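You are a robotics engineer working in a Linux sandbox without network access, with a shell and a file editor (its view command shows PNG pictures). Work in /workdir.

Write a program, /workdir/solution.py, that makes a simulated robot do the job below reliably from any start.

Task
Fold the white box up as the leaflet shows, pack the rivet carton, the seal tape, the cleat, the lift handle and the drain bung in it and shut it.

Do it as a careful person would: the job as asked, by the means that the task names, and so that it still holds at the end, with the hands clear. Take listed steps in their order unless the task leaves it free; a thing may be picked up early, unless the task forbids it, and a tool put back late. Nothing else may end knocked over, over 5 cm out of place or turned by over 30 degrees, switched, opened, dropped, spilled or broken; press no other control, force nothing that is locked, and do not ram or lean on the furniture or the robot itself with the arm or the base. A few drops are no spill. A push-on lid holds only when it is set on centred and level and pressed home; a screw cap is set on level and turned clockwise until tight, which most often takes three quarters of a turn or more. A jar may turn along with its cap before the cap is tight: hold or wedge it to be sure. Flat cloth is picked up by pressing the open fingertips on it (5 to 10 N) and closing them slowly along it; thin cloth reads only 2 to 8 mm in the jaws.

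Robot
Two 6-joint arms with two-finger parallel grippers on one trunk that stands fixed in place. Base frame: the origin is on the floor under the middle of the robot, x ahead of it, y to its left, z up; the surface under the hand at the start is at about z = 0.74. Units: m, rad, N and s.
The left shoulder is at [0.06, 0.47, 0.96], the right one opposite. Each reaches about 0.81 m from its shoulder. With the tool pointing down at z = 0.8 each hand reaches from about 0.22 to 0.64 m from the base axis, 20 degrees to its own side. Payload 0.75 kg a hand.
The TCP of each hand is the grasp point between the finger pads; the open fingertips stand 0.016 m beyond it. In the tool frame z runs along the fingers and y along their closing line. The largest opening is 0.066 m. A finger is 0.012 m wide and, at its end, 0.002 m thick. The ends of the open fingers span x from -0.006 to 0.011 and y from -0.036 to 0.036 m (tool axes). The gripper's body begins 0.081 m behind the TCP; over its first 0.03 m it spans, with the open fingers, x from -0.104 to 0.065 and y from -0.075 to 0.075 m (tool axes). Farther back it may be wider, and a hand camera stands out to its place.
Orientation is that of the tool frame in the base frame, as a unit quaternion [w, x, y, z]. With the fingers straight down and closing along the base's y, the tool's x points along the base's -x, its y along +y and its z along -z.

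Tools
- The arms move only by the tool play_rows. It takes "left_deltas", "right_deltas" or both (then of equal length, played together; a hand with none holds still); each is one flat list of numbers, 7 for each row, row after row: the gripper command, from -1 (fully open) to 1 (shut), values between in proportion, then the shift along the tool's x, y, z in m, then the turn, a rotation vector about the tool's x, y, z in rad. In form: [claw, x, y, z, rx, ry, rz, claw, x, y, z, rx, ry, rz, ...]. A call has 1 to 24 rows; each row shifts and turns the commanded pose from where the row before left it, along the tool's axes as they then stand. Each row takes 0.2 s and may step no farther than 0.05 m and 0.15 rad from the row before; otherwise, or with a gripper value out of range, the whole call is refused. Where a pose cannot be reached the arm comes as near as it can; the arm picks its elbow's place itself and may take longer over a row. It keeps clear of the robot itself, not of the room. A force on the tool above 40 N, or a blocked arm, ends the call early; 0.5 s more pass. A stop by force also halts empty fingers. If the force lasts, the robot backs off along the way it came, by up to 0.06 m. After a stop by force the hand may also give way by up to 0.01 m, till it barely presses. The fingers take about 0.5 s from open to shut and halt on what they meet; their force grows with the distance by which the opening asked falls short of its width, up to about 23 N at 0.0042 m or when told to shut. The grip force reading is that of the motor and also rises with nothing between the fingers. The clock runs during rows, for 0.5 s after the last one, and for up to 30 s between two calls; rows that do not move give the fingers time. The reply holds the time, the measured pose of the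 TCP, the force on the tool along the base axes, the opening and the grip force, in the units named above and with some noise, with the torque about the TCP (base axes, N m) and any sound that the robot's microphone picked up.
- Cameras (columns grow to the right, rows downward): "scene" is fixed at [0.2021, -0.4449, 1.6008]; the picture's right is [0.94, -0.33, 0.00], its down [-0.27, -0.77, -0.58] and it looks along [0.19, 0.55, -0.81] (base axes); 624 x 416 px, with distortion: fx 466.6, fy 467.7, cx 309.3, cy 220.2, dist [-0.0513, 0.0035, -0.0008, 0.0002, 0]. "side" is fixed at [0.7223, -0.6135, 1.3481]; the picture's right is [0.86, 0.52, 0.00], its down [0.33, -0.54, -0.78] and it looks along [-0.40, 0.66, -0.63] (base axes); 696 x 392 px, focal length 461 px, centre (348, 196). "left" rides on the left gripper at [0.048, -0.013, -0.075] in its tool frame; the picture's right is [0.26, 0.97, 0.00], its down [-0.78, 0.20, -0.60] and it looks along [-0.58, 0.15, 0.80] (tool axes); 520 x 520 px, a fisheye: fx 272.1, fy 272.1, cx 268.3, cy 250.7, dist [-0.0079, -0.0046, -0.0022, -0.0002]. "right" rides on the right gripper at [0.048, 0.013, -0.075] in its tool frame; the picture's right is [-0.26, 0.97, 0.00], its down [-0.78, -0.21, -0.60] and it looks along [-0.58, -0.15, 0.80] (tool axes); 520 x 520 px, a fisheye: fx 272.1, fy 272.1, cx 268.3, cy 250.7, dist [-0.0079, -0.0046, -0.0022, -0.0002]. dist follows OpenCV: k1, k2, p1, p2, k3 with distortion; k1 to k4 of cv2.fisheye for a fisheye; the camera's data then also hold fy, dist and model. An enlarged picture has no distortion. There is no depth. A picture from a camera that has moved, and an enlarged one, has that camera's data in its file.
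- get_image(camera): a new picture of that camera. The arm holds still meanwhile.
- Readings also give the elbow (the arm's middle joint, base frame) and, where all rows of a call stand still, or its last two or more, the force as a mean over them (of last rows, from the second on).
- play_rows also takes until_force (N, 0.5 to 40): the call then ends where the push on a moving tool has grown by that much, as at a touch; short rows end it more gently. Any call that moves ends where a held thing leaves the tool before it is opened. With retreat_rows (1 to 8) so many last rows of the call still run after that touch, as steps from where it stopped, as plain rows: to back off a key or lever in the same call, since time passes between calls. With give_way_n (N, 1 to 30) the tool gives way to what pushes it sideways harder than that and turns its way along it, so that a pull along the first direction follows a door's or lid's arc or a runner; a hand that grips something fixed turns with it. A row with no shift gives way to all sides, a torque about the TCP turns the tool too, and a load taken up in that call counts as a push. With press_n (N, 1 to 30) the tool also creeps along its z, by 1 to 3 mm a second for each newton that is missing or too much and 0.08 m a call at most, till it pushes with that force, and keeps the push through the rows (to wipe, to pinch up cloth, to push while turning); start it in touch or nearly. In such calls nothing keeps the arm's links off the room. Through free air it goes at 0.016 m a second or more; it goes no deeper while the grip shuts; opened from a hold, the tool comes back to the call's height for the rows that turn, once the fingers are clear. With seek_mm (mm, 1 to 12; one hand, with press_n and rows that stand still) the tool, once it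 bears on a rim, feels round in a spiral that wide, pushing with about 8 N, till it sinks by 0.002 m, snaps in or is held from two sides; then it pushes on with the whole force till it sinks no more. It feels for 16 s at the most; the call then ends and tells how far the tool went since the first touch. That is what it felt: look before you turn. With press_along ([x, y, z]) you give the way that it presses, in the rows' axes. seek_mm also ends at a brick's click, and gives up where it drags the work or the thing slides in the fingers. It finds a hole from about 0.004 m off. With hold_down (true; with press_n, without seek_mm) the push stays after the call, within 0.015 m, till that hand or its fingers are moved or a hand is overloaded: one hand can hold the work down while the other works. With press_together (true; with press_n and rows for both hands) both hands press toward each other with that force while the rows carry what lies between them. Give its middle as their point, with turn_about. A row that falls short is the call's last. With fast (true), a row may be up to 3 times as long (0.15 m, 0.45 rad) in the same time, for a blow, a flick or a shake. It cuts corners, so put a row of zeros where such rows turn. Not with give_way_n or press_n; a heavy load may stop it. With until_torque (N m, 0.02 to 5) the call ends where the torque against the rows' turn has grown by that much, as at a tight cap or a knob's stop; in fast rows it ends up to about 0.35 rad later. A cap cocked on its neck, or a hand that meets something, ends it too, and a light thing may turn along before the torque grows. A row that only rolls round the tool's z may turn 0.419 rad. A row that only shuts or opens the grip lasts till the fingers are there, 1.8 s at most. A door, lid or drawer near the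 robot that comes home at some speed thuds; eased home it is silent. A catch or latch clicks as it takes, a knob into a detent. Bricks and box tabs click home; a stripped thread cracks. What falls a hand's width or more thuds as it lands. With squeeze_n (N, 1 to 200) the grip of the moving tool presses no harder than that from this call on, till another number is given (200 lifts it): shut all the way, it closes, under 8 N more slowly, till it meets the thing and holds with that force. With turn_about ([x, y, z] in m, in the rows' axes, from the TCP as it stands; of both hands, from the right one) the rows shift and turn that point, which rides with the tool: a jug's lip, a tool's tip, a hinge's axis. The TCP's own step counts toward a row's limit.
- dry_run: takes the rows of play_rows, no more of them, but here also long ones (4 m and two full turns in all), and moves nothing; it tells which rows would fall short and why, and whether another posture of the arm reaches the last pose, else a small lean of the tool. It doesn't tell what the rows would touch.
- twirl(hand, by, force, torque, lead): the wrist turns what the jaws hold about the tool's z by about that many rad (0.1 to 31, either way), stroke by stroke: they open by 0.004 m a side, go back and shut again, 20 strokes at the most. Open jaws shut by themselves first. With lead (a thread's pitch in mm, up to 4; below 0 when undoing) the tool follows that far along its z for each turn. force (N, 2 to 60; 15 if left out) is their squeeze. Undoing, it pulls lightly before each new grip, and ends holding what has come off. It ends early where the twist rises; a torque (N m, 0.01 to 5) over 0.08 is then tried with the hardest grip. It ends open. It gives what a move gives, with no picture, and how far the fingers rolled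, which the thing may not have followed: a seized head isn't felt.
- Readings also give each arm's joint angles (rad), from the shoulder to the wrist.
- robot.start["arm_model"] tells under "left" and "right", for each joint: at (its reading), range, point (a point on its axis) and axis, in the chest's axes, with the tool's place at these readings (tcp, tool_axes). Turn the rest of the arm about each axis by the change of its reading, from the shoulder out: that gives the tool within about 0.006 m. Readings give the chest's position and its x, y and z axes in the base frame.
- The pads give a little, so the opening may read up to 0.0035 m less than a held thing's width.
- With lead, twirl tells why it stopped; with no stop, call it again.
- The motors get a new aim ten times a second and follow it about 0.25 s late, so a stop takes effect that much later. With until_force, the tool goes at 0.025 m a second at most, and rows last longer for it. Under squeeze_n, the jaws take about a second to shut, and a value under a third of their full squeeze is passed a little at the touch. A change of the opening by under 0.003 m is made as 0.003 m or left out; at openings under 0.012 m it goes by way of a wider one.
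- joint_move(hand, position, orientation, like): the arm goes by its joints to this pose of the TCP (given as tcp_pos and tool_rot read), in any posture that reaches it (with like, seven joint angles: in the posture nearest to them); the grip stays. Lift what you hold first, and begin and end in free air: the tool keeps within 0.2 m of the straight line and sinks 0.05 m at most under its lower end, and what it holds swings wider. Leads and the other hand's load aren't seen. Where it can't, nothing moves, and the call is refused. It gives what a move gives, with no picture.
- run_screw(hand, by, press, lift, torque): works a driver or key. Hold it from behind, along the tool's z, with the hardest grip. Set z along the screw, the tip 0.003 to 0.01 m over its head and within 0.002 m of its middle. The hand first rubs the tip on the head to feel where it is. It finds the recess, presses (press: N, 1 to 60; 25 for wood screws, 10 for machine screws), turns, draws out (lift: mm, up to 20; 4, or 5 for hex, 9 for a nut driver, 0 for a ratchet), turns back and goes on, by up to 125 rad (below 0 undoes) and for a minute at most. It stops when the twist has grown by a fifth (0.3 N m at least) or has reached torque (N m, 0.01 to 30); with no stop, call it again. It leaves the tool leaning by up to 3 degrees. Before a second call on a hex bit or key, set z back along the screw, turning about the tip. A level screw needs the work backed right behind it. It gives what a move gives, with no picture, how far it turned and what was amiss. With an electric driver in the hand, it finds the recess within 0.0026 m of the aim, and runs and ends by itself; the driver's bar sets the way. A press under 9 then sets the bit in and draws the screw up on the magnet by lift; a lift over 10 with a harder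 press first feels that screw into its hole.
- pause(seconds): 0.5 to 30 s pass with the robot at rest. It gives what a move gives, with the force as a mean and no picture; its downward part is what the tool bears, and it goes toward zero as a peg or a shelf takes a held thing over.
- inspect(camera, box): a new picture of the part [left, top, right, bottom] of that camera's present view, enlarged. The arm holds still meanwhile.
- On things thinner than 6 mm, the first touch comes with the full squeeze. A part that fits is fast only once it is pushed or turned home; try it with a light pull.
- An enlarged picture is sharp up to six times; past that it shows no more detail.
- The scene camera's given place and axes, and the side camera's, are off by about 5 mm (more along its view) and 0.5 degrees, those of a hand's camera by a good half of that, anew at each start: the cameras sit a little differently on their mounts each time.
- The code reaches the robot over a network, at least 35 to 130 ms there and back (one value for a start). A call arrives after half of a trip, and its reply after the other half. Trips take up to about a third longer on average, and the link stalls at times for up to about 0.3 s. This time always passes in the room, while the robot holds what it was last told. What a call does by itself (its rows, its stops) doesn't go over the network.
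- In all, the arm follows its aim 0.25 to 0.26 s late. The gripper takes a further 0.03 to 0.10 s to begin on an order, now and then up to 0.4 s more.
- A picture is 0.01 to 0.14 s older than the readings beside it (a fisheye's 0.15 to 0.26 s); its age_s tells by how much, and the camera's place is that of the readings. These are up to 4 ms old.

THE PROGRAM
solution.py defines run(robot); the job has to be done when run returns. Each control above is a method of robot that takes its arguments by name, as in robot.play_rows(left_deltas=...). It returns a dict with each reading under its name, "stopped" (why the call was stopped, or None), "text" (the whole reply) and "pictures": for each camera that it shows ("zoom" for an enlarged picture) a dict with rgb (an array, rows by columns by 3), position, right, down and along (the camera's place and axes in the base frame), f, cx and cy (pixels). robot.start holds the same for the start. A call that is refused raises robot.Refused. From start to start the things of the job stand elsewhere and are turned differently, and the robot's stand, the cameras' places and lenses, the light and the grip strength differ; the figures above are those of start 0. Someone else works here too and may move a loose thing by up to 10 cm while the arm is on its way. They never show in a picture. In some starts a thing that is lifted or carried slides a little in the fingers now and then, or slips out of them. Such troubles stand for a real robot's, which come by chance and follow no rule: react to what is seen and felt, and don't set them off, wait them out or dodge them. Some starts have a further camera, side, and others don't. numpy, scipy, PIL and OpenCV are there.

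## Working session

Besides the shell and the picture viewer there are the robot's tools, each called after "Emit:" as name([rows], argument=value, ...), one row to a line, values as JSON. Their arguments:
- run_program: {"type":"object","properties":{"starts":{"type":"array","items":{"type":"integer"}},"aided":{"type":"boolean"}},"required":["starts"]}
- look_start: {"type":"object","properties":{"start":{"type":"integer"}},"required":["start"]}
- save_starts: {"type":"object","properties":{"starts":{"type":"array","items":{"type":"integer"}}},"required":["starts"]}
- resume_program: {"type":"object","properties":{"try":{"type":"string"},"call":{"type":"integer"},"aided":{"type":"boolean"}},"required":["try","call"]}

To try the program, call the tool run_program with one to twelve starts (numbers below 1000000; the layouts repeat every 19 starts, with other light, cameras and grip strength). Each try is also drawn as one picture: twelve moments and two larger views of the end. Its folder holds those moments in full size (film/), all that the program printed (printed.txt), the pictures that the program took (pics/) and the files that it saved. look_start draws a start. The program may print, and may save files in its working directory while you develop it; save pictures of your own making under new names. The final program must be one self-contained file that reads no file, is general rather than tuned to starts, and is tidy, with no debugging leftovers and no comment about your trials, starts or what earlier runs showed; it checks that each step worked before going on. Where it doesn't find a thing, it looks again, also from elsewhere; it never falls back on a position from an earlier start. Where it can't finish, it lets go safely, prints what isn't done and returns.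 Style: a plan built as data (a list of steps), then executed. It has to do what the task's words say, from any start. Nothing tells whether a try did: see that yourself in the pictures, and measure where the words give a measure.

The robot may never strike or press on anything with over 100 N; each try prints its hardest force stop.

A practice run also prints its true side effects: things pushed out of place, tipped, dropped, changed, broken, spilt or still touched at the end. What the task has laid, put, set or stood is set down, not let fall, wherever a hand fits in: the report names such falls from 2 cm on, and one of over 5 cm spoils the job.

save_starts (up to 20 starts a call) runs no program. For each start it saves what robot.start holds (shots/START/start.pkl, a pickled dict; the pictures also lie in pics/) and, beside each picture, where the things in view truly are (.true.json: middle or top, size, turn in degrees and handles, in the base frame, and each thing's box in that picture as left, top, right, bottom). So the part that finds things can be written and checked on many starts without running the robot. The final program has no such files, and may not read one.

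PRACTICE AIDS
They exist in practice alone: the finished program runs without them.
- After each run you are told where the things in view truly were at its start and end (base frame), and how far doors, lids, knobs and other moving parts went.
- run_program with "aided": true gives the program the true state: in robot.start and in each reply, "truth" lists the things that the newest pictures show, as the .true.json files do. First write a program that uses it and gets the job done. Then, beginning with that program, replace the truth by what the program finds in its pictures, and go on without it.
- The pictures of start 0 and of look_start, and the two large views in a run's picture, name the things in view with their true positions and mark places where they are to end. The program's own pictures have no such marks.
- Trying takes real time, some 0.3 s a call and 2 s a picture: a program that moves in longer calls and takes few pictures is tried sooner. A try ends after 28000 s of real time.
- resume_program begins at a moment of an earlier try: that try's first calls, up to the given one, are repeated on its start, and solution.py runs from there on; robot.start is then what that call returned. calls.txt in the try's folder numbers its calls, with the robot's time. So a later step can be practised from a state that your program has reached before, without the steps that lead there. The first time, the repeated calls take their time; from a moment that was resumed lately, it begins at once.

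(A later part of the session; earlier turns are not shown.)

Emit:
run_program(starts=[247,251,252,254,256,258,259,261,264,265], aided=true)

```text
start 247: the program ran to its end; ended at 1094 s after 611 calls; force stops 0; side effects: none; picture: runs/098_start247/film.png
truly, at the start (base frame, m): white box middle [0.323, 0.141, 0.741], turned -16.0 degrees; rivet carton middle [0.587, -0.137, 0.75], turned -1.0 degrees; white box inside top [0.323, 0.143, 0.743], turned -16.0 degrees; seal tape middle [0.674, -0.138, 0.749], turned 147.0 degrees; cleat middle [0.443, -0.148, 0.749], turned -155.0 degrees; lift handle middle [0.492, -0.263, 0.75], turned 152.0 degrees; drain bung middle [0.324, -0.156, 0.75], turned 24.0 degrees; lamp rocker middle [0.37, -0.33, 0.759], turned -87.0 degrees; voltmeter middle [0.455, -0.345, 0.754], turned -86.0 degrees; lamp rocker middle [0.37, -0.386, 0.759], turned -94.0 degrees; cube relay middle [0.53, -0.355, 0.758], turned -85.0 degrees; white box front wall middle [0.295, 0.044, 0.741], turned to -0.0 degrees (shut 90.0, open 0.0); white box right front ear middle [0.415, 0.007, 0.741], turned to -0.0 degrees (shut 90.0, open 0.0); white box right side middle [0.444, 0.106, 0.741], turned to 0.0 degrees (shut 90.0, open 0.0); white box wall top middle [0.287, 0.017, 0.741], turned to -0.0 degrees (shut 90.0, open 0.0); power outlet barrel middle [0.455, -0.42, 0.76], turned -90.0 degrees
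truly, at the end (base frame, m): white box middle [0.356, 0.08, 0.741], turned -12.0 degrees; rivet carton middle [0.387, 0.073, 0.753], turned 77.0 degrees; white box inside top [0.356, 0.081, 0.743], turned -12.0 degrees; seal tape middle [0.328, 0.06, 0.752], turned 153.0 degrees; cleat middle [0.296, 0.094, 0.752], turned -103.0 degrees; lift handle middle [0.422, 0.067, 0.753], turned -102.0 degrees; drain bung middle [0.344, 0.114, 0.753], turned 77.0 degrees; lamp rocker middle [0.37, -0.386, 0.759], turned -94.0 degrees; lamp rocker middle [0.37, -0.442, 0.759], turned -88.0 degrees; lamp rocker middle [0.37, -0.33, 0.759], turned -87.0 degrees; horn rocker middle [0.37, -0.498, 0.759], turned -92.0 degrees; power outlet barrel middle [0.455, -0.42, 0.76], turned -90.0 degrees; voltmeter middle [0.455, -0.345, 0.754], turned -86.0 degrees; main switch grip middle [0.455, -0.488, 0.756], turned -96.0 degrees; cube relay middle [0.53, -0.421, 0.758], turned -93.0 degrees; cube relay middle [0.53, -0.355, 0.758], turned -85.0 degrees
truly, parts that move: white box front wall turns from 90 (shut) to 0 (open) degrees: -0 at the start, -2.3 to 90.9 on the way, 89.4 at the end; white box right front ear turns from 90 (shut) to 0 (open) degrees: -0 at the start, -24.4 to 151.8 on the way, 89.6 at the end; white box right side turns from 90 (shut) to 0 (open) degrees: 0 at the start, 0 to 146.9 on the way, 89.5 at the end; white box wall top turns from 90 (shut) to 0 (open) degrees: -0 at the start, -0.1 to 97.3 on the way, 88.6 at the end; white box left lid wing turns from 90 (shut) to 0 (open) degrees: 0 at the start, 0 to 166.9 on the way, 98 at the end; white box lid flap turns from 90 (shut) to 0 (open) degrees: 0 at the start, -12.9 to 118.2 on the way, 85.8 at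 the end; white box back wall turns from 90 (shut) to 0 (open) degrees: -0 at the start, -1 to 90.5 on the way, 87.5 at the end; white box lid turns from 90 (shut) to 0 (open) degrees: 0 at the start, -5.8 to 93.9 on the way, 93.9 at the end

start 251: the program ran to its end; ended at 1017 s after 557 calls; force stops 0; side effects: none; picture: runs/098_start251/film.png
truly, at the start (base frame, m): white box middle [0.484, 0.214, 0.741], turned 4.0 degrees; rivet carton middle [0.32, -0.048, 0.75], turned 129.0 degrees; white box inside top [0.484, 0.215, 0.743], turned 4.0 degrees; seal tape middle [0.55, -0.033, 0.749], turned 18.0 degrees; cleat middle [0.442, -0.042, 0.749], turned 28.0 degrees; lift handle middle [0.537, -0.129, 0.75], turned 99.0 degrees; drain bung middle [0.435, -0.125, 0.75], turned -22.0 degrees; white box back wall middle [0.478, 0.315, 0.741], turned to -0.0 degrees (shut 90.0, open 0.0); white box left back ear middle [0.352, 0.306, 0.741], turned to 0.0 degrees (shut 90.0, open 0.0); white box left side middle [0.358, 0.205, 0.741], turned to 0.0 degrees (shut 90.0, open 0.0); white box lid middle [0.472, 0.41, 0.741], turned to 0.0 degrees (shut 90.0, open 0.0); white box left lid wing middle [0.356, 0.406, 0.741], turned to 0.0 degrees (shut 90.0, open 0.0); white box right back ear middle [0.604, 0.322, 0.741], turned to 0.0 degrees (shut 90.0, open 0.0); white box front wall middle [0.491, 0.112, 0.741], turned to -0.0 degrees (shut 90.0, open 0.0); white box right side middle [0.61, 0.222, 0.741], turned to 0.0 degrees (shut 90.0, open 0.0); lamp rocker middle [0.37, -0.23, 0.759], turned -87.0 degrees
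truly, at the end (base frame, m): white box middle [0.345, 0.125, 0.741], turned 3.0 degrees; rivet carton middle [0.375, 0.128, 0.753], turned 94.0 degrees; white box inside top [0.345, 0.127, 0.743], turned 3.0 degrees; seal tape middle [0.325, 0.098, 0.752], turned 67.0 degrees; cleat middle [0.285, 0.121, 0.752], turned 93.0 degrees; lift handle middle [0.412, 0.134, 0.753], turned 93.0 degrees; drain bung middle [0.323, 0.159, 0.753], turned 93.0 degrees; horn rocker middle [0.37, -0.398, 0.759], turned -92.0 degrees; lamp rocker middle [0.37, -0.342, 0.759], turned -88.0 degrees; lamp rocker middle [0.37, -0.286, 0.759], turned -94.0 degrees; main switch grip middle [0.455, -0.388, 0.756], turned -96.0 degrees; lamp rocker middle [0.37, -0.23, 0.759], turned -87.0 degrees; power outlet barrel middle [0.455, -0.32, 0.76], turned -90.0 degrees; white box left back ear middle [0.267, 0.195, 0.766], turned to 89.4 degrees (shut 90.0, open 0.0); voltmeter middle [0.455, -0.245, 0.754], turned -86.0 degrees; white box back wall middle [0.341, 0.203, 0.766], turned to 87.5 degrees (shut 90.0, open 0.0)
truly, parts that move: white box back wall turns from 90 (shut) to 0 (open) degrees: -0 at the start, -1 to 90.5 on the way, 87.5 at the end; white box left back ear turns from 90 (shut) to 0 (open) degrees: 0 at the start, -33.4 to 154.9 on the way, 89.4 at the end; white box left side turns from 90 (shut) to 0 (open) degrees: 0 at the start, 0 to 149.9 on the way, 89.9 at the end; white box lid turns from 90 (shut) to 0 (open) degrees: 0 at the start, -6.9 to 93.8 on the way, 93.8 at the end; white box left lid wing turns from 90 (shut) to 0 (open) degrees: 0 at the start, 0 to 166.1 on the way, 94.6 at the end; white box right back ear turns from 90 (shut) to 0 (open)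 degrees: 0 at the start, -25 to 154.7 on the way, 90.1 at the end; white box front wall turns from 90 (shut) to 0 (open) degrees: -0 at the start, -1.2 to 90.5 on the way, 89.4 at the end; white box right side turns from 90 (shut) to 0 (open) degrees: 0 at the start, 0 to 147 on the way, 89.8 at the end

start 252: the program ran to its end; ended at 958 s after 555 calls; force stops 0; side effects: none; picture: runs/098_start252/film.png
truly, at the start (base frame, m): white box middle [0.388, 0.142, 0.741], turned -21.0 degrees; rivet carton middle [0.361, -0.146, 0.75], turned 108.0 degrees; white box inside top [0.389, 0.144, 0.743], turned -21.0 degrees; seal tape middle [0.649, -0.194, 0.749], turned -98.0 degrees; cleat middle [0.51, -0.297, 0.749], turned 33.0 degrees; lift handle middle [0.499, -0.057, 0.75], turned 178.0 degrees; drain bung middle [0.538, -0.183, 0.75], turned 31.0 degrees; white box back wall middle [0.424, 0.237, 0.741], turned to -0.0 degrees (shut 90.0, open 0.0); white box front wall middle [0.352, 0.048, 0.741], turned to -0.0 degrees (shut 90.0, open 0.0); white box left side middle [0.27, 0.187, 0.741], turned to 0.0 degrees (shut 90.0, open 0.0); white box right side middle [0.506, 0.098, 0.741], turned to 0.0 degrees (shut 90.0, open 0.0); white box wall top middle [0.342, 0.022, 0.741], turned to -0.0 degrees (shut 90.0, open 0.0); white box left back ear middle [0.305, 0.281, 0.741], turned to 0.0 degrees (shut 90.0, open 0.0); white box right back ear middle [0.541, 0.192, 0.741], turned to 0.0 degrees (shut 90.0, open 0.0); white box inner wall middle [0.333, -0.004, 0.741], turned to -0.0 degrees (shut 90.0, open 0.0); white box left front ear middle [0.234, 0.091, 0.741], turned to -0.0 degrees (shut 90.0, open 0.0)
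truly, at the end (base frame, m): white box middle [0.373, 0.073, 0.741], turned -13.0 degrees; rivet carton middle [0.402, 0.063, 0.753], turned 77.0 degrees; white box inside top [0.373, 0.074, 0.743], turned -13.0 degrees; seal tape middle [0.345, 0.051, 0.752], turned -17.0 degrees; cleat middle [0.311, 0.086, 0.752], turned 79.0 degrees; drain bung middle [0.356, 0.104, 0.753], turned 77.0 degrees; lamp rocker middle [0.42, -0.38, 0.759], turned -87.0 degrees; lamp rocker middle [0.42, -0.436, 0.759], turned -94.0 degrees; lamp rocker middle [0.42, -0.492, 0.759], turned -88.0 degrees; horn rocker middle [0.42, -0.548, 0.759], turned -92.0 degrees; voltmeter middle [0.505, -0.395, 0.754], turned -86.0 degrees; power outlet barrel middle [0.505, -0.47, 0.76], turned -90.0 degrees; main switch grip middle [0.505, -0.538, 0.756], turned -96.0 degrees; white box left back ear middle [0.316, 0.161, 0.766], turned to 89.4 degrees (shut 90.0, open 0.0); cube relay middle [0.58, -0.405, 0.758], turned -85.0 degrees; cube relay middle [0.58, -0.471, 0.758], turned -93.0 degrees
truly, parts that move: white box back wall turns from 90 (shut) to 0 (open) degrees: -0 at the start, -1 to 90.5 on the way, 87.5 at the end; white box front wall turns from 90 (shut) to 0 (open) degrees: -0 at the start, -2.9 to 90.6 on the way, 89.4 at the end; white box left side turns from 90 (shut) to 0 (open) degrees: 0 at the start, 0 to 149.7 on the way, 89.4 at the end; white box right side turns from 90 (shut) to 0 (open) degrees: 0 at the start, 0 to 147.7 on the way, 89.8 at the end; white box wall top turns from 90 (shut) to 0 (open) degrees: -0 at the start, -0.1 to 97.3 on the way, 91.1 at the end; white box left back ear turns from 90 (shut) to 0 (open) degrees: 0 at the start, -32.7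 to 155 on the way, 89.4 at the end; white box right back ear turns from 90 (shut) to 0 (open) degrees: 0 at the start, -26.8 to 154.7 on the way, 90.1 at the end; white box inner wall turns from 90 (shut) to 0 (open) degrees: -0 at the start, -0 to 109.6 on the way, 88.1 at the end

start 254: the program ran to its end; ended at 959 s after 566 calls; force stops 0; side effects: none; picture: runs/098_start254/film.png
truly, at the start (base frame, m): white box middle [0.354, 0.163, 0.741], turned 20.0 degrees; rivet carton middle [0.525, -0.121, 0.75], turned 4.0 degrees; white box inside top [0.353, 0.165, 0.743], turned 20.0 degrees; seal tape middle [0.54, -0.244, 0.749], turned -53.0 degrees; cleat middle [0.602, -0.03, 0.749], turned 145.0 degrees; lift handle middle [0.435, -0.082, 0.75], turned -31.0 degrees; drain bung middle [0.323, -0.115, 0.75], turned 19.0 degrees; white box left side middle [0.235, 0.121, 0.741], turned to 0.0 degrees (shut 90.0, open 0.0); white box front wall middle [0.388, 0.068, 0.741], turned to -0.0 degrees (shut 90.0, open 0.0); white box back wall middle [0.319, 0.259, 0.741], turned to -0.0 degrees (shut 90.0, open 0.0); white box wall top middle [0.397, 0.042, 0.741], turned to -0.0 degrees (shut 90.0, open 0.0); white box left front ear middle [0.269, 0.025, 0.741], turned to -0.0 degrees (shut 90.0, open 0.0); white box left back ear middle [0.201, 0.216, 0.741], turned to 0.0 degrees (shut 90.0, open 0.0); white box inner wall middle [0.406, 0.016, 0.741], turned to -0.0 degrees (shut 90.0, open 0.0); white box right side middle [0.472, 0.206, 0.741], turned to 0.0 degrees (shut 90.0, open 0.0); lamp rocker middle [0.37, -0.33, 0.759], turned -87.0 degrees
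truly, at the end (base frame, m): white box middle [0.326, 0.058, 0.741], turned 6.0 degrees; rivet carton middle [0.355, 0.066, 0.753], turned 98.0 degrees; white box inside top [0.326, 0.06, 0.743], turned 6.0 degrees; seal tape middle [0.312, 0.041, 0.752], turned -173.0 degrees; cleat middle [0.263, 0.052, 0.752], turned -85.0 degrees; drain bung middle [0.305, 0.088, 0.76], turned 96.0 degrees; lamp rocker middle [0.37, -0.386, 0.759], turned -94.0 degrees; lamp rocker middle [0.37, -0.442, 0.759], turned -88.0 degrees; lamp rocker middle [0.37, -0.33, 0.759], turned -87.0 degrees; horn rocker middle [0.37, -0.498, 0.759], turned -92.0 degrees; power outlet barrel middle [0.455, -0.42, 0.76], turned -90.0 degrees; voltmeter middle [0.455, -0.345, 0.754], turned -86.0 degrees; main switch grip middle [0.455, -0.488, 0.756], turned -96.0 degrees; cube relay middle [0.53, -0.421, 0.758], turned -93.0 degrees; cube relay middle [0.53, -0.355, 0.758], turned -85.0 degrees; white box back wall middle [0.318, 0.135, 0.766], turned to 87.5 degrees (shut 90.0, open 0.0)
truly, parts that move: white box left side turns from 90 (shut) to 0 (open) degrees: 0 at the start, 0 to 146.7 on the way, 89.7 at the end; white box front wall turns from 90 (shut) to 0 (open) degrees: -0 at the start, -1 to 90.6 on the way, 89.4 at the end; white box back wall turns from 90 (shut) to 0 (open) degrees: -0 at the start, -1.1 to 90.5 on the way, 87.5 at the end; white box wall top turns from 90 (shut) to 0 (open) degrees: -0 at the start, -0.1 to 97.5 on the way, 90.3 at the end; white box left front ear turns from 90 (shut) to 0 (open) degrees: -0 at the start, -23.6 to 153 on the way, 89.6 at the end; white box left back ear turns from 90 (shut) to 0 (open) degrees: 0 at the start, -23.8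 to 154.7 on the way, 89.4 at the end; white box inner wall turns from 90 (shut) to 0 (open) degrees: -0 at the start, -0 to 109.6 on the way, 88.8 at the end; white box right side turns from 90 (shut) to 0 (open) degrees: 0 at the start, 0 to 149.3 on the way, 89.5 at the end

start 256: the program ran to its end; ended at 1291 s after 778 calls; force stops 0; side effects: none; picture: runs/098_start256/film.png
truly, at the start (base frame, m): white box middle [0.275, 0.279, 0.741], turned -27.0 degrees; rivet carton middle [0.364, -0.12, 0.75], turned 20.0 degrees; white box inside top [0.276, 0.28, 0.743], turned -27.0 degrees; seal tape middle [0.525, -0.033, 0.749], turned 166.0 degrees; cleat middle [0.623, 0.074, 0.749], turned -3.0 degrees; lift handle middle [0.476, 0.068, 0.75], turned 15.0 degrees; drain bung middle [0.353, 0.027, 0.75], turned 4.0 degrees; lamp rocker middle [0.32, -0.18, 0.759], turned -87.0 degrees; voltmeter middle [0.405, -0.195, 0.754], turned -86.0 degrees; white box right front ear middle [0.342, 0.13, 0.741], turned to -0.0 degrees (shut 90.0, open 0.0); lamp rocker middle [0.32, -0.236, 0.759], turned -94.0 degrees; cube relay middle [0.48, -0.205, 0.758], turned -85.0 degrees; power outlet barrel middle [0.405, -0.27, 0.76], turned -90.0 degrees; white box inner wall middle [0.205, 0.139, 0.741], turned to -0.0 degrees (shut 90.0, open 0.0); lamp rocker middle [0.32, -0.292, 0.759], turned -88.0 degrees; white box back wall middle [0.321, 0.369, 0.741], turned to -0.0 degrees (shut 90.0, open 0.0)
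truly, at the end (base frame, m): white box middle [0.309, 0.211, 0.741], turned -7.0 degrees; rivet carton middle [0.341, 0.213, 0.753], turned -96.0 degrees; white box inside top [0.309, 0.212, 0.743], turned -7.0 degrees; seal tape middle [0.288, 0.193, 0.752], turned -143.0 degrees; cleat middle [0.246, 0.218, 0.752], turned 84.0 degrees; lift handle middle [0.376, 0.199, 0.753], turned -96.0 degrees; drain bung middle [0.294, 0.244, 0.753], turned -98.0 degrees; horn rocker middle [0.32, -0.348, 0.759], turned -92.0 degrees; lamp rocker middle [0.32, -0.292, 0.759], turned -88.0 degrees; main switch grip middle [0.405, -0.338, 0.756], turned -96.0 degrees; lamp rocker middle [0.32, -0.236, 0.759], turned -94.0 degrees; white box left back ear middle [0.244, 0.292, 0.766], turned to 89.4 degrees (shut 90.0, open 0.0); white box back wall middle [0.318, 0.288, 0.766], turned to 87.5 degrees (shut 90.0, open 0.0); power outlet barrel middle [0.405, -0.27, 0.76], turned -90.0 degrees; white box lid middle [0.31, 0.218, 0.788], turned to 94.3 degrees (shut 90.0, open 0.0); white box right back ear middle [0.391, 0.275, 0.766], turned to 89.4 degrees (shut 90.0, open 0.0)
truly, parts that move: white box right front ear turns from 90 (shut) to 0 (open) degrees: -0 at the start, -23.8 to 152 on the way, 89.6 at the end; white box inner wall turns from 90 (shut) to 0 (open) degrees: -0 at the start, -0 to 109.2 on the way, 90.4 at the end; white box back wall turns from 90 (shut) to 0 (open) degrees: -0 at the start, -1.1 to 90.6 on the way, 87.5 at the end; white box left back ear turns from 90 (shut) to 0 (open) degrees: 0 at the start, -32.5 to 154.7 on the way, 89.4 at the end; white box left lid wing turns from 90 (shut) to 0 (open) degrees: 0 at the start, 0 to 165.1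 on the way, 93.9 at the end; white box lid turns from 90 (shut) to 0 (open) degrees: 0 at the start, -7.5 to 94.3 on the way, 94.3 at the end; white box right back ear turns from 90 (shut) to 0 (open) degrees: 0 at the start, -24.1 to 152.6 on the way, 89.4 at the end; white box right side turns from 90 (shut) to 0 (open) degrees: 0 at the start, 0 to 146.7 on the way, 89.7 at the end

start 258: the program ran to its end; ended at 1386 s after 769 calls; force stops 1, the hardest at 44 N; side effects: kit box front is still touched; kit box lid is still touched; picture: runs/098_start258/film.png
truly, at the start (base frame, m): white box middle [0.436, 0.242, 0.741], turned 36.0 degrees; rivet carton middle [0.559, 0.044, 0.75], turned -89.0 degrees; white box inside top [0.435, 0.244, 0.743], turned 36.0 degrees; seal tape middle [0.622, -0.07, 0.749], turned -14.0 degrees; cleat middle [0.489, -0.026, 0.749], turned 74.0 degrees; lift handle middle [0.269, 0.052, 0.75], turned -88.0 degrees; drain bung middle [0.295, -0.041, 0.75], turned -7.0 degrees; white box left back ear middle [0.275, 0.249, 0.741], turned to 0.0 degrees (shut 90.0, open 0.0); white box left side middle [0.334, 0.168, 0.741], turned to 0.0 degrees (shut 90.0, open 0.0); white box back wall middle [0.376, 0.324, 0.741], turned to -0.0 degrees (shut 90.0, open 0.0); white box left lid wing middle [0.224, 0.335, 0.741], turned to 0.0 degrees (shut 90.0, open 0.0); white box lid middle [0.319, 0.401, 0.741], turned to 0.0 degrees (shut 90.0, open 0.0); white box left front ear middle [0.395, 0.085, 0.741], turned to -0.0 degrees (shut 90.0, open 0.0); white box front wall middle [0.496, 0.161, 0.741], turned to -0.0 degrees (shut 90.0, open 0.0); lamp rocker middle [0.37, -0.23, 0.759], turned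 -87.0 degrees; white box wall top middle [0.512, 0.138, 0.741], turned to -0.0 degrees (shut 90.0, open 0.0)
truly, at the end (base frame, m): white box middle [0.421, 0.115, 0.741], turned 18.0 degrees; rivet carton middle [0.452, 0.117, 0.753], turned 108.0 degrees; white box inside top [0.421, 0.116, 0.743], turned 18.0 degrees; seal tape middle [0.41, 0.078, 0.752], turned 94.0 degrees; cleat middle [0.359, 0.087, 0.752], turned 112.0 degrees; lift handle middle [0.493, 0.127, 0.753], turned 104.0 degrees; drain bung middle [0.392, 0.134, 0.753], turned 107.0 degrees; white box lid middle [0.405, 0.166, 0.844], turned to 60.6 degrees (shut 90.0, open 0.0); white box wall top middle [0.443, 0.046, 0.79], turned to 90.6 degrees (shut 90.0, open 0.0); white box front wall middle [0.444, 0.042, 0.766], turned to 90.5 degrees (shut 90.0, open 0.0); white box inner wall middle [0.442, 0.049, 0.766], turned to 88.5 degrees (shut 90.0, open 0.0); white box right front ear middle [0.512, 0.067, 0.766], turned to 90.4 degrees (shut 90.0, open 0.0); white box lid flap middle [0.424, 0.108, 0.894], turned to 73.4 degrees (shut 90.0, open 0.0); white box back wall middle [0.395, 0.197, 0.764], turned to 66.0 degrees (shut 90.0, open 0.0); white box left front ear middle [0.374, 0.023, 0.766], turned to 90.1 degrees (shut 90.0, open 0.0); white box right lid wing middle [0.501, 0.179, 0.835], turned to 93.4 degrees (shut 90.0, open 0.0)
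truly, parts that move: white box left back ear turns from 90 (shut) to 0 (open) degrees: 0 at the start, -30.9 to 153.9 on the way, 86.1 at the end; white box left side turns from 90 (shut) to 0 (open) degrees: 0 at the start, 0 to 149.3 on the way, 89.4 at the end; white box back wall turns from 90 (shut) to 0 (open) degrees: -0 at the start, -1 to 90.5 on the way, 66 at the end; white box left lid wing turns from 90 (shut) to 0 (open) degrees: 0 at the start, 0 to 166.2 on the way, 94.9 at the end; white box lid turns from 90 (shut) to 0 (open) degrees: 0 at the start, -5.4 to 101.7 on the way, 60.6 at the end; white box left front ear turns from 90 (shut) to 0 (open) degrees: -0 at the start, -30.5 to 152.4 on the way, 90.1 at the end; white box front wall turns from 90 (shut) to 0 (open) degrees: -0 at the start, -2.6 to 90.7 on the way, 90.5 at the end; white box wall top turns from 90 (shut) to 0 (open) degrees: -0 at the start, -0.2 to 97.4 on the way, 90.6 at the end

start 259: the program ran to its end; ended at 1050 s after 579 calls; force stops 1, the hardest at 40 N; side effects: none; picture: runs/098_start259/film.png
truly, at the start (base frame, m): white box middle [0.414, 0.212, 0.741], turned 1.0 degrees; rivet carton middle [0.304, -0.219, 0.75], turned -29.0 degrees; white box inside top [0.414, 0.214, 0.743], turned 1.0 degrees; seal tape middle [0.539, -0.081, 0.749], turned -146.0 degrees; cleat middle [0.554, -0.271, 0.749], turned 38.0 degrees; lift handle middle [0.353, -0.049, 0.75], turned 119.0 degrees; drain bung middle [0.443, -0.11, 0.75], turned -19.0 degrees; white box front wall middle [0.416, 0.111, 0.741], turned to -0.0 degrees (shut 90.0, open 0.0); white box wall top middle [0.417, 0.083, 0.741], turned to -0.0 degrees (shut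 90.0, open 0.0); white box inner wall middle [0.418, 0.056, 0.741], turned to -0.0 degrees (shut 90.0, open 0.0); white box left front ear middle [0.29, 0.107, 0.741], turned to -0.0 degrees (shut 90.0, open 0.0); white box right front ear middle [0.542, 0.113, 0.741], turned to -0.0 degrees (shut 90.0, open 0.0); white box left side middle [0.288, 0.21, 0.741], turned to 0.0 degrees (shut 90.0, open 0.0); white box right side middle [0.541, 0.215, 0.741], turned to 0.0 degrees (shut 90.0, open 0.0); white box back wall middle [0.412, 0.314, 0.741], turned to -0.0 degrees (shut 90.0, open 0.0); white box left back ear middle [0.286, 0.311, 0.741], turned to 0.0 degrees (shut 90.0, open 0.0)
truly, at the end (base frame, m): white box middle [0.352, 0.113, 0.741], turned -14.0 degrees; rivet carton middle [0.381, 0.103, 0.753], turned -103.0 degrees; white box inside top [0.353, 0.115, 0.743], turned -14.0 degrees; seal tape middle [0.325, 0.092, 0.752], turned -79.0 degrees; cleat middle [0.292, 0.127, 0.752], turned 76.0 degrees; drain bung middle [0.343, 0.147, 0.753], turned 76.0 degrees; lamp rocker middle [0.37, -0.386, 0.759], turned -94.0 degrees; lamp rocker middle [0.37, -0.442, 0.759], turned -88.0 degrees; lamp rocker middle [0.37, -0.33, 0.759], turned -87.0 degrees; horn rocker middle [0.37, -0.498, 0.759], turned -92.0 degrees; power outlet barrel middle [0.455, -0.42, 0.76], turned -90.0 degrees; voltmeter middle [0.455, -0.345, 0.754], turned -86.0 degrees; main switch grip middle [0.455, -0.488, 0.756], turned -96.0 degrees; white box left back ear middle [0.299, 0.203, 0.766], turned to 89.4 degrees (shut 90.0, open 0.0); cube relay middle [0.53, -0.421, 0.758], turned -93.0 degrees; cube relay middle [0.53, -0.355, 0.758], turned -85.0 degrees
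truly, parts that move: white box front wall turns from 90 (shut) to 0 (open) degrees: -0 at the start, -3.2 to 90.7 on the way, 89.4 at the end; white box wall top turns from 90 (shut) to 0 (open) degrees: -0 at the start, -0.1 to 97.3 on the way, 88.3 at the end; white box inner wall turns from 90 (shut) to 0 (open) degrees: -0 at the start, -0 to 110.1 on the way, 90.9 at the end; white box left front ear turns from 90 (shut) to 0 (open) degrees: -0 at the start, -28 to 150.7 on the way, 89.6 at the end; white box right front ear turns from 90 (shut) to 0 (open) degrees: -0 at the start, -24.8 to 152.3 on the way, 89.6 at the end; white box left side turns from 90 (shut) to 0 (open) degrees: 0 at the start, -0.2 to 148.5 on the way, 89.5 at the end; white box right side turns from 90 (shut) to 0 (open) degrees: 0 at the start, 0 to 147 on the way, 89.5 at the end; white box back wall turns from 90 (shut) to 0 (open) degrees: -0 at the start, -1 to 90.5 on the way, 87.5 at the end

start 261: the program ran to its end; ended at 909 s after 524 calls; force stops 0; side effects: none; picture: runs/098_start261/film.png
truly, at the start (base frame, m): white box middle [0.423, 0.274, 0.741], turned -19.0 degrees; rivet carton middle [0.64, 0.089, 0.75], turned 65.0 degrees; white box inside top [0.423, 0.276, 0.743], turned -19.0 degrees; seal tape middle [0.5, 0.009, 0.749], turned 42.0 degrees; cleat middle [0.401, -0.061, 0.749], turned -170.0 degrees; lift handle middle [0.431, -0.177, 0.75], turned 175.0 degrees; drain bung middle [0.538, -0.121, 0.75], turned -26.0 degrees; white box inner wall middle [0.373, 0.126, 0.741], turned to -0.0 degrees (shut 90.0, open 0.0); white box wall top middle [0.382, 0.152, 0.741], turned to -0.0 degrees (shut 90.0, open 0.0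); white box front wall middle [0.391, 0.178, 0.741], turned to -0.0 degrees (shut 90.0, open 0.0); white box left front ear middle [0.271, 0.217, 0.741], turned to -0.0 degrees (shut 90.0, open 0.0); lamp rocker middle [0.42, -0.23, 0.759], turned -87.0 degrees; white box left side middle [0.303, 0.315, 0.741], turned to 0.0 degrees (shut 90.0, open 0.0); white box right front ear middle [0.51, 0.137, 0.741], turned to -0.0 degrees (shut 90.0, open 0.0); lamp rocker middle [0.42, -0.286, 0.759], turned -94.0 degrees; white box right side middle [0.542, 0.234, 0.741], turned to 0.0 degrees (shut 90.0, open 0.0)
truly, at the end (base frame, m): white box middle [0.346, 0.095, 0.741], turned -9.0 degrees; rivet carton middle [0.375, 0.093, 0.753], turned 82.0 degrees; white box inside top [0.346, 0.097, 0.743], turned -9.0 degrees; cleat middle [0.284, 0.109, 0.752], turned 82.0 degrees; lift handle middle [0.414, 0.088, 0.753], turned -98.0 degrees; horn rocker middle [0.42, -0.398, 0.759], turned -92.0 degrees; lamp rocker middle [0.42, -0.342, 0.759], turned -88.0 degrees; lamp rocker middle [0.42, -0.286, 0.759], turned -94.0 degrees; lamp rocker middle [0.42, -0.23, 0.759], turned -87.0 degrees; main switch grip middle [0.505, -0.388, 0.756], turned -96.0 degrees; power outlet barrel middle [0.505, -0.32, 0.76], turned -90.0 degrees; white box left back ear middle [0.284, 0.179, 0.766], turned to 89.4 degrees (shut 90.0, open 0.0); voltmeter middle [0.505, -0.245, 0.754], turned -86.0 degrees; white box back wall middle [0.358, 0.172, 0.766], turned to 87.6 degrees (shut 90.0, open 0.0); cube relay middle [0.58, -0.321, 0.758], turned -93.0 degrees; white box left lid wing middle [0.252, 0.114, 0.769], turned to 93.8 degrees (shut 90.0, open 0.0)
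truly, parts that move: white box inner wall turns from 90 (shut) to 0 (open) degrees: -0 at the start, -0 to 109.5 on the way, 90.4 at the end; white box wall top turns from 90 (shut) to 0 (open) degrees: -0 at the start, -0.1 to 97.4 on the way, 88.7 at the end; white box front wall turns from 90 (shut) to 0 (open) degrees: -0 at the start, -2.3 to 90.6 on the way, 89.4 at the end; white box left front ear turns from 90 (shut) to 0 (open) degrees: -0 at the start, -34.9 to 154.1 on the way, 89.6 at the end; white box left side turns from 90 (shut) to 0 (open) degrees: 0 at the start, 0 to 150.5 on the way, 89.7 at the end; white box right front ear turns from 90 (shut) to 0 (open) degrees: -0 at the start, -20.3 to 150.2 on the way, 89.6 at the end; white box right side turns from 90 (shut) to 0 (open) degrees: 0 at the start, 0 to 145.4 on the way, 89.1 at the end; white box left back ear turns from 90 (shut) to 0 (open) degrees: 0 at the start, -35.3 to 154.6 on the way, 89.4 at the end

start 264: the program ran to its end; ended at 946 s after 541 calls; force stops 0; side effects: none; picture: runs/098_start264/film.png
truly, at the start (base frame, m): white box middle [0.331, 0.182, 0.741], turned 34.0 degrees; rivet carton middle [0.511, -0.04, 0.75], turned 90.0 degrees; white box inside top [0.33, 0.183, 0.743], turned 34.0 degrees; seal tape middle [0.504, -0.235, 0.749], turned 27.0 degrees; cleat middle [0.569, -0.125, 0.749], turned 178.0 degrees; lift handle middle [0.417, -0.062, 0.75], turned 60.0 degrees; drain bung middle [0.411, -0.205, 0.75], turned -23.0 degrees; lamp rocker middle [0.32, -0.33, 0.759], turned -87.0 degrees; voltmeter middle [0.405, -0.345, 0.754], turned -86.0 degrees; white box front wall middle [0.387, 0.098, 0.741], turned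 to -0.0 degrees (shut 90.0, open 0.0); cube relay middle [0.48, -0.355, 0.758], turned -85.0 degrees; lamp rocker middle [0.32, -0.386, 0.759], turned -94.0 degrees; white box left side middle [0.226, 0.111, 0.741], turned to 0.0 degrees (shut 90.0, open 0.0); white box wall top middle [0.403, 0.074, 0.741], turned to -0.0 degrees (shut 90.0, open 0.0); white box back wall middle [0.275, 0.266, 0.741], turned to -0.0 degrees (shut 90.0, open 0.0); white box left front ear middle [0.283, 0.026, 0.741], turned to -0.0 degrees (shut 90.0, open 0.0)
truly, at the end (base frame, m): white box middle [0.349, 0.102, 0.741], turned -8.0 degrees; white box inside top [0.349, 0.104, 0.743], turned -8.0 degrees; lift handle middle [0.412, 0.094, 0.753], turned -98.0 degrees; lamp rocker middle [0.32, -0.386, 0.759], turned -94.0 degrees; lamp rocker middle [0.32, -0.442, 0.759], turned -88.0 degrees; lamp rocker middle [0.32, -0.33, 0.759], turned -87.0 degrees; horn rocker middle [0.32, -0.498, 0.759], turned -92.0 degrees; power outlet barrel middle [0.405, -0.42, 0.76], turned -90.0 degrees; voltmeter middle [0.405, -0.345, 0.754], turned -86.0 degrees; main switch grip middle [0.405, -0.488, 0.756], turned -96.0 degrees; cube relay middle [0.48, -0.421, 0.758], turned -93.0 degrees; cube relay middle [0.48, -0.355, 0.758], turned -85.0 degrees; white box left back ear middle [0.286, 0.186, 0.766], turned to 89.4 degrees (shut 90.0, open 0.0); white box back wall middle [0.36, 0.179, 0.766], turned to 87.5 degrees (shut 90.0, open 0.0); white box left lid wing middle [0.255, 0.12, 0.771], turned to 94.3 degrees (shut 90.0, open 0.0); white box lid middle [0.35, 0.109, 0.789], turned to 93.4 degrees (shut 90.0, open 0.0)
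truly, parts that move: white box front wall turns from 90 (shut) to 0 (open) degrees: -0 at the start, -2.6 to 90.5 on the way, 89.4 at the end; white box left side turns from 90 (shut) to 0 (open) degrees: 0 at the start, 0 to 149.1 on the way, 89.8 at the end; white box wall top turns from 90 (shut) to 0 (open) degrees: -0 at the start, -0.1 to 97.4 on the way, 87.4 at the end; white box back wall turns from 90 (shut) to 0 (open) degrees: -0 at the start, -1 to 90.5 on the way, 87.5 at the end; white box left front ear turns from 90 (shut) to 0 (open) degrees: -0 at the start, -29.7 to 152.6 on the way, 89.6 at the end; white box right lid wing turns from 90 (shut) to 0 (open) degrees: 0 at the start, 0 to 164.1 on the way, 93.9 at the end; white box lid turns from 90 (shut) to 0 (open) degrees: -0 at the start, -8.3 to 93.4 on the way, 93.4 at the end; white box right back ear turns from 90 (shut) to 0 (open) degrees: 0 at the start, -44.3 to 153.2 on the way, 90.1 at the end

start 265: the program ran to its end; ended at 1054 s after 597 calls; force stops 0; side effects: none; picture: runs/098_start265/film.png
truly, at the start (base frame, m): white box middle [0.362, 0.187, 0.741], turned 16.0 degrees; rivet carton middle [0.283, -0.16, 0.75], turned -20.0 degrees; white box inside top [0.362, 0.188, 0.743], turned 16.0 degrees; seal tape middle [0.555, -0.169, 0.749], turned 166.0 degrees; cleat middle [0.403, -0.036, 0.749], turned -156.0 degrees; lift handle middle [0.431, -0.117, 0.75], turned -31.0 degrees; drain bung middle [0.292, -0.063, 0.75], turned 0.0 degrees; white box front wall middle [0.391, 0.089, 0.741], turned to -0.0 degrees (shut 90.0, open 0.0); white box left side middle [0.241, 0.151, 0.741], turned to 0.0 degrees (shut 90.0, open 0.0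); white box left front ear middle [0.27, 0.053, 0.741], turned to -0.0 degrees (shut 90.0, open 0.0); white box wall top middle [0.399, 0.063, 0.741], turned to -0.0 degrees (shut 90.0, open 0.0); white box inner wall middle [0.407, 0.036, 0.741], turned to -0.0 degrees (shut 90.0, open 0.0); lamp rocker middle [0.37, -0.33, 0.759], turned -87.0 degrees; white box back wall middle [0.334, 0.284, 0.741], turned to -0.0 degrees (shut 90.0, open 0.0); white box left back ear middle [0.213, 0.248, 0.741], turned to 0.0 degrees (shut 90.0, open 0.0); white box right side middle [0.484, 0.222, 0.741], turned to 0.0 degrees (shut 90.0, open 0.0)
truly, at the end (base frame, m): white box middle [0.351, 0.139, 0.741], turned -5.0 degrees; rivet carton middle [0.383, 0.138, 0.753], turned -94.0 degrees; white box inside top [0.351, 0.14, 0.743], turned -5.0 degrees; seal tape middle [0.331, 0.12, 0.752], turned -66.0 degrees; cleat middle [0.289, 0.144, 0.752], turned -94.0 degrees; lift handle middle [0.418, 0.14, 0.753], turned 85.0 degrees; drain bung middle [0.332, 0.174, 0.753], turned 86.0 degrees; lamp rocker middle [0.37, -0.386, 0.759], turned -94.0 degrees; lamp rocker middle [0.37, -0.442, 0.759], turned -88.0 degrees; lamp rocker middle [0.37, -0.33, 0.759], turned -87.0 degrees; horn rocker middle [0.37, -0.498, 0.759], turned -92.0 degrees; power outlet barrel middle [0.455, -0.42, 0.76], turned -90.0 degrees; voltmeter middle [0.455, -0.345, 0.754], turned -86.0 degrees; main switch grip middle [0.455, -0.488, 0.756], turned -96.0 degrees; white box left back ear middle [0.283, 0.218, 0.766], turned to 89.4 degrees (shut 90.0, open 0.0); white box back wall middle [0.357, 0.216, 0.766], turned to 87.5 degrees (shut 90.0, open 0.0)
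truly, parts that move: white box front wall turns from 90 (shut) to 0 (open) degrees: -0 at the start, -1.8 to 90.5 on the way, 89.4 at the end; white box left side turns from 90 (shut) to 0 (open) degrees: 0 at the start, 0 to 151.3 on the way, 89.7 at the end; white box left front ear turns from 90 (shut) to 0 (open) degrees: -0 at the start, -37.8 to 152.9 on the way, 89.6 at the end; white box wall top turns from 90 (shut) to 0 (open) degrees: -0 at the start, -0.1 to 97.3 on the way, 88.8 at the end; white box inner wall turns from 90 (shut) to 0 (open) degrees: -0 at the start, -0 to 110.5 on the way, 90.4 at the end; white box back wall turns from 90 (shut) to 0 (open) degrees: -0 at the start, -1 to 90.5 on the way, 87.5 at the end; white box left back ear turns from 90 (shut) to 0 (open) degrees: 0 at the start, -38.2 to 154.9 on the way, 89.4 at the end; white box right side turns from 90 (shut) to 0 (open) degrees: 0 at the start, 0 to 148.9 on the way, 89.6 at the end
```

```bash
cd /workdir; bash dev/t.sh 098
```

```text
# 098_start247 611 take the hands away t=1094.1
TROUBLE 381 crease the near wing - the wing does not stay square ['crease_wing']
TROUBLE 399 crease the near wing - the fingers met something ['crease_wing', 'hold_tray', 'take']
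TROUBLE 417 crease the near wing - the fingers met something ['crease_wing', 'hold_tray', 'take']
# 098_start251 557 take the hands away t=1016.7
?? call 45 (-7, 'left deck', 4) fold_side>start_side>make_room>slide
?? call 46 (-7, 'left deck', 0) fold_side>start_side>make_room>slide>lift
?? call 128 (-7, 'the other arm', 7) fold_side>raise_side
?? call 134 (-7, 'the other arm', 1) fold_side>raise_side
# 098_start252 555 take the hands away t=958.2
# 098_start254 566 take the hands away t=958.6
TROUBLE 263 roll the inner wall over - the double wall did not shut ['roll_front', 'pinch_front']
?? call 388 (-7, 'left deck', 1) fold_wing
# 098_start256 778 take the hands away t=1290.6
TROUBLE 431 crease the far wing - the wing does not stay square ['crease_wing']
TROUBLE 482 fold the near wing - the fingers met something ['fold_wing', 'hold_tray', 'take']
!! call 507 ["left hand out of reach, approached as far as the arm can: row 4 (row 4: the arm would meet the robot's body; short by 0.01 m a
TROUBLE 507 fold the near wing - a hand could not reach ['fold_wing', 'take']
!! call 509 ["left hand out of reach, approached as far as the arm can: row 1 (row 1: the arm would meet the robot's body; short by 0.003 m 
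!! call 534 ["left hand out of reach, approached as far as the arm can: row 4 (row 4: the arm would meet the robot's body; short by 0.006 m 
TROUBLE 534 fold the near wing - a hand could not reach ['fold_wing', 'take']
# 098_start258 640 pack the drain bung t=1165.6
TROUBLE 103 fold the far side up - the side did not come off the table ['fold_side', 'start_side']
TROUBLE 675 shut the lid - the flap does not clear the wall ['shut_box', 'shut_lid']
TROUBLE 700 shut the lid - the box is not seen where it should be ['shut_box', 'shut_lid', 'make_room', 'drag', 'watch']
TROUBLE 719 shut the lid - the box is not seen where it should be ['shut_box', 'shut_lid', 'watch']
!! call 744 ['stopped in row 11 (left hand): the force on the tool passed its limit at 44 N 
TROUBLE 744 shut the lid - stopped in row 11 (left hand): the force on the tool passed its limit at 44 N 
TROUBLE 768 shut the lid - the wings did not go in ['shut_box', 'shut_lid']
# 098_start259 579 take the hands away t=1050.2
!! call 118 ['stopped in row 7 (left hand): the force on the tool passed its limit at 40 N 
TROUBLE 118 fold the near side up - stopped in row 7 (left hand): the force on the tool passed its limit at 40 N 
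# 098_start261 524 take the hands away t=908.7
# 098_start264 541 take the hands away t=945.6
# 098_start265 597 take the hands away t=1053.5
TROUBLE 320 lift the lid off the table - the box is not seen where it should be ['stand_lid', 'watch']
```

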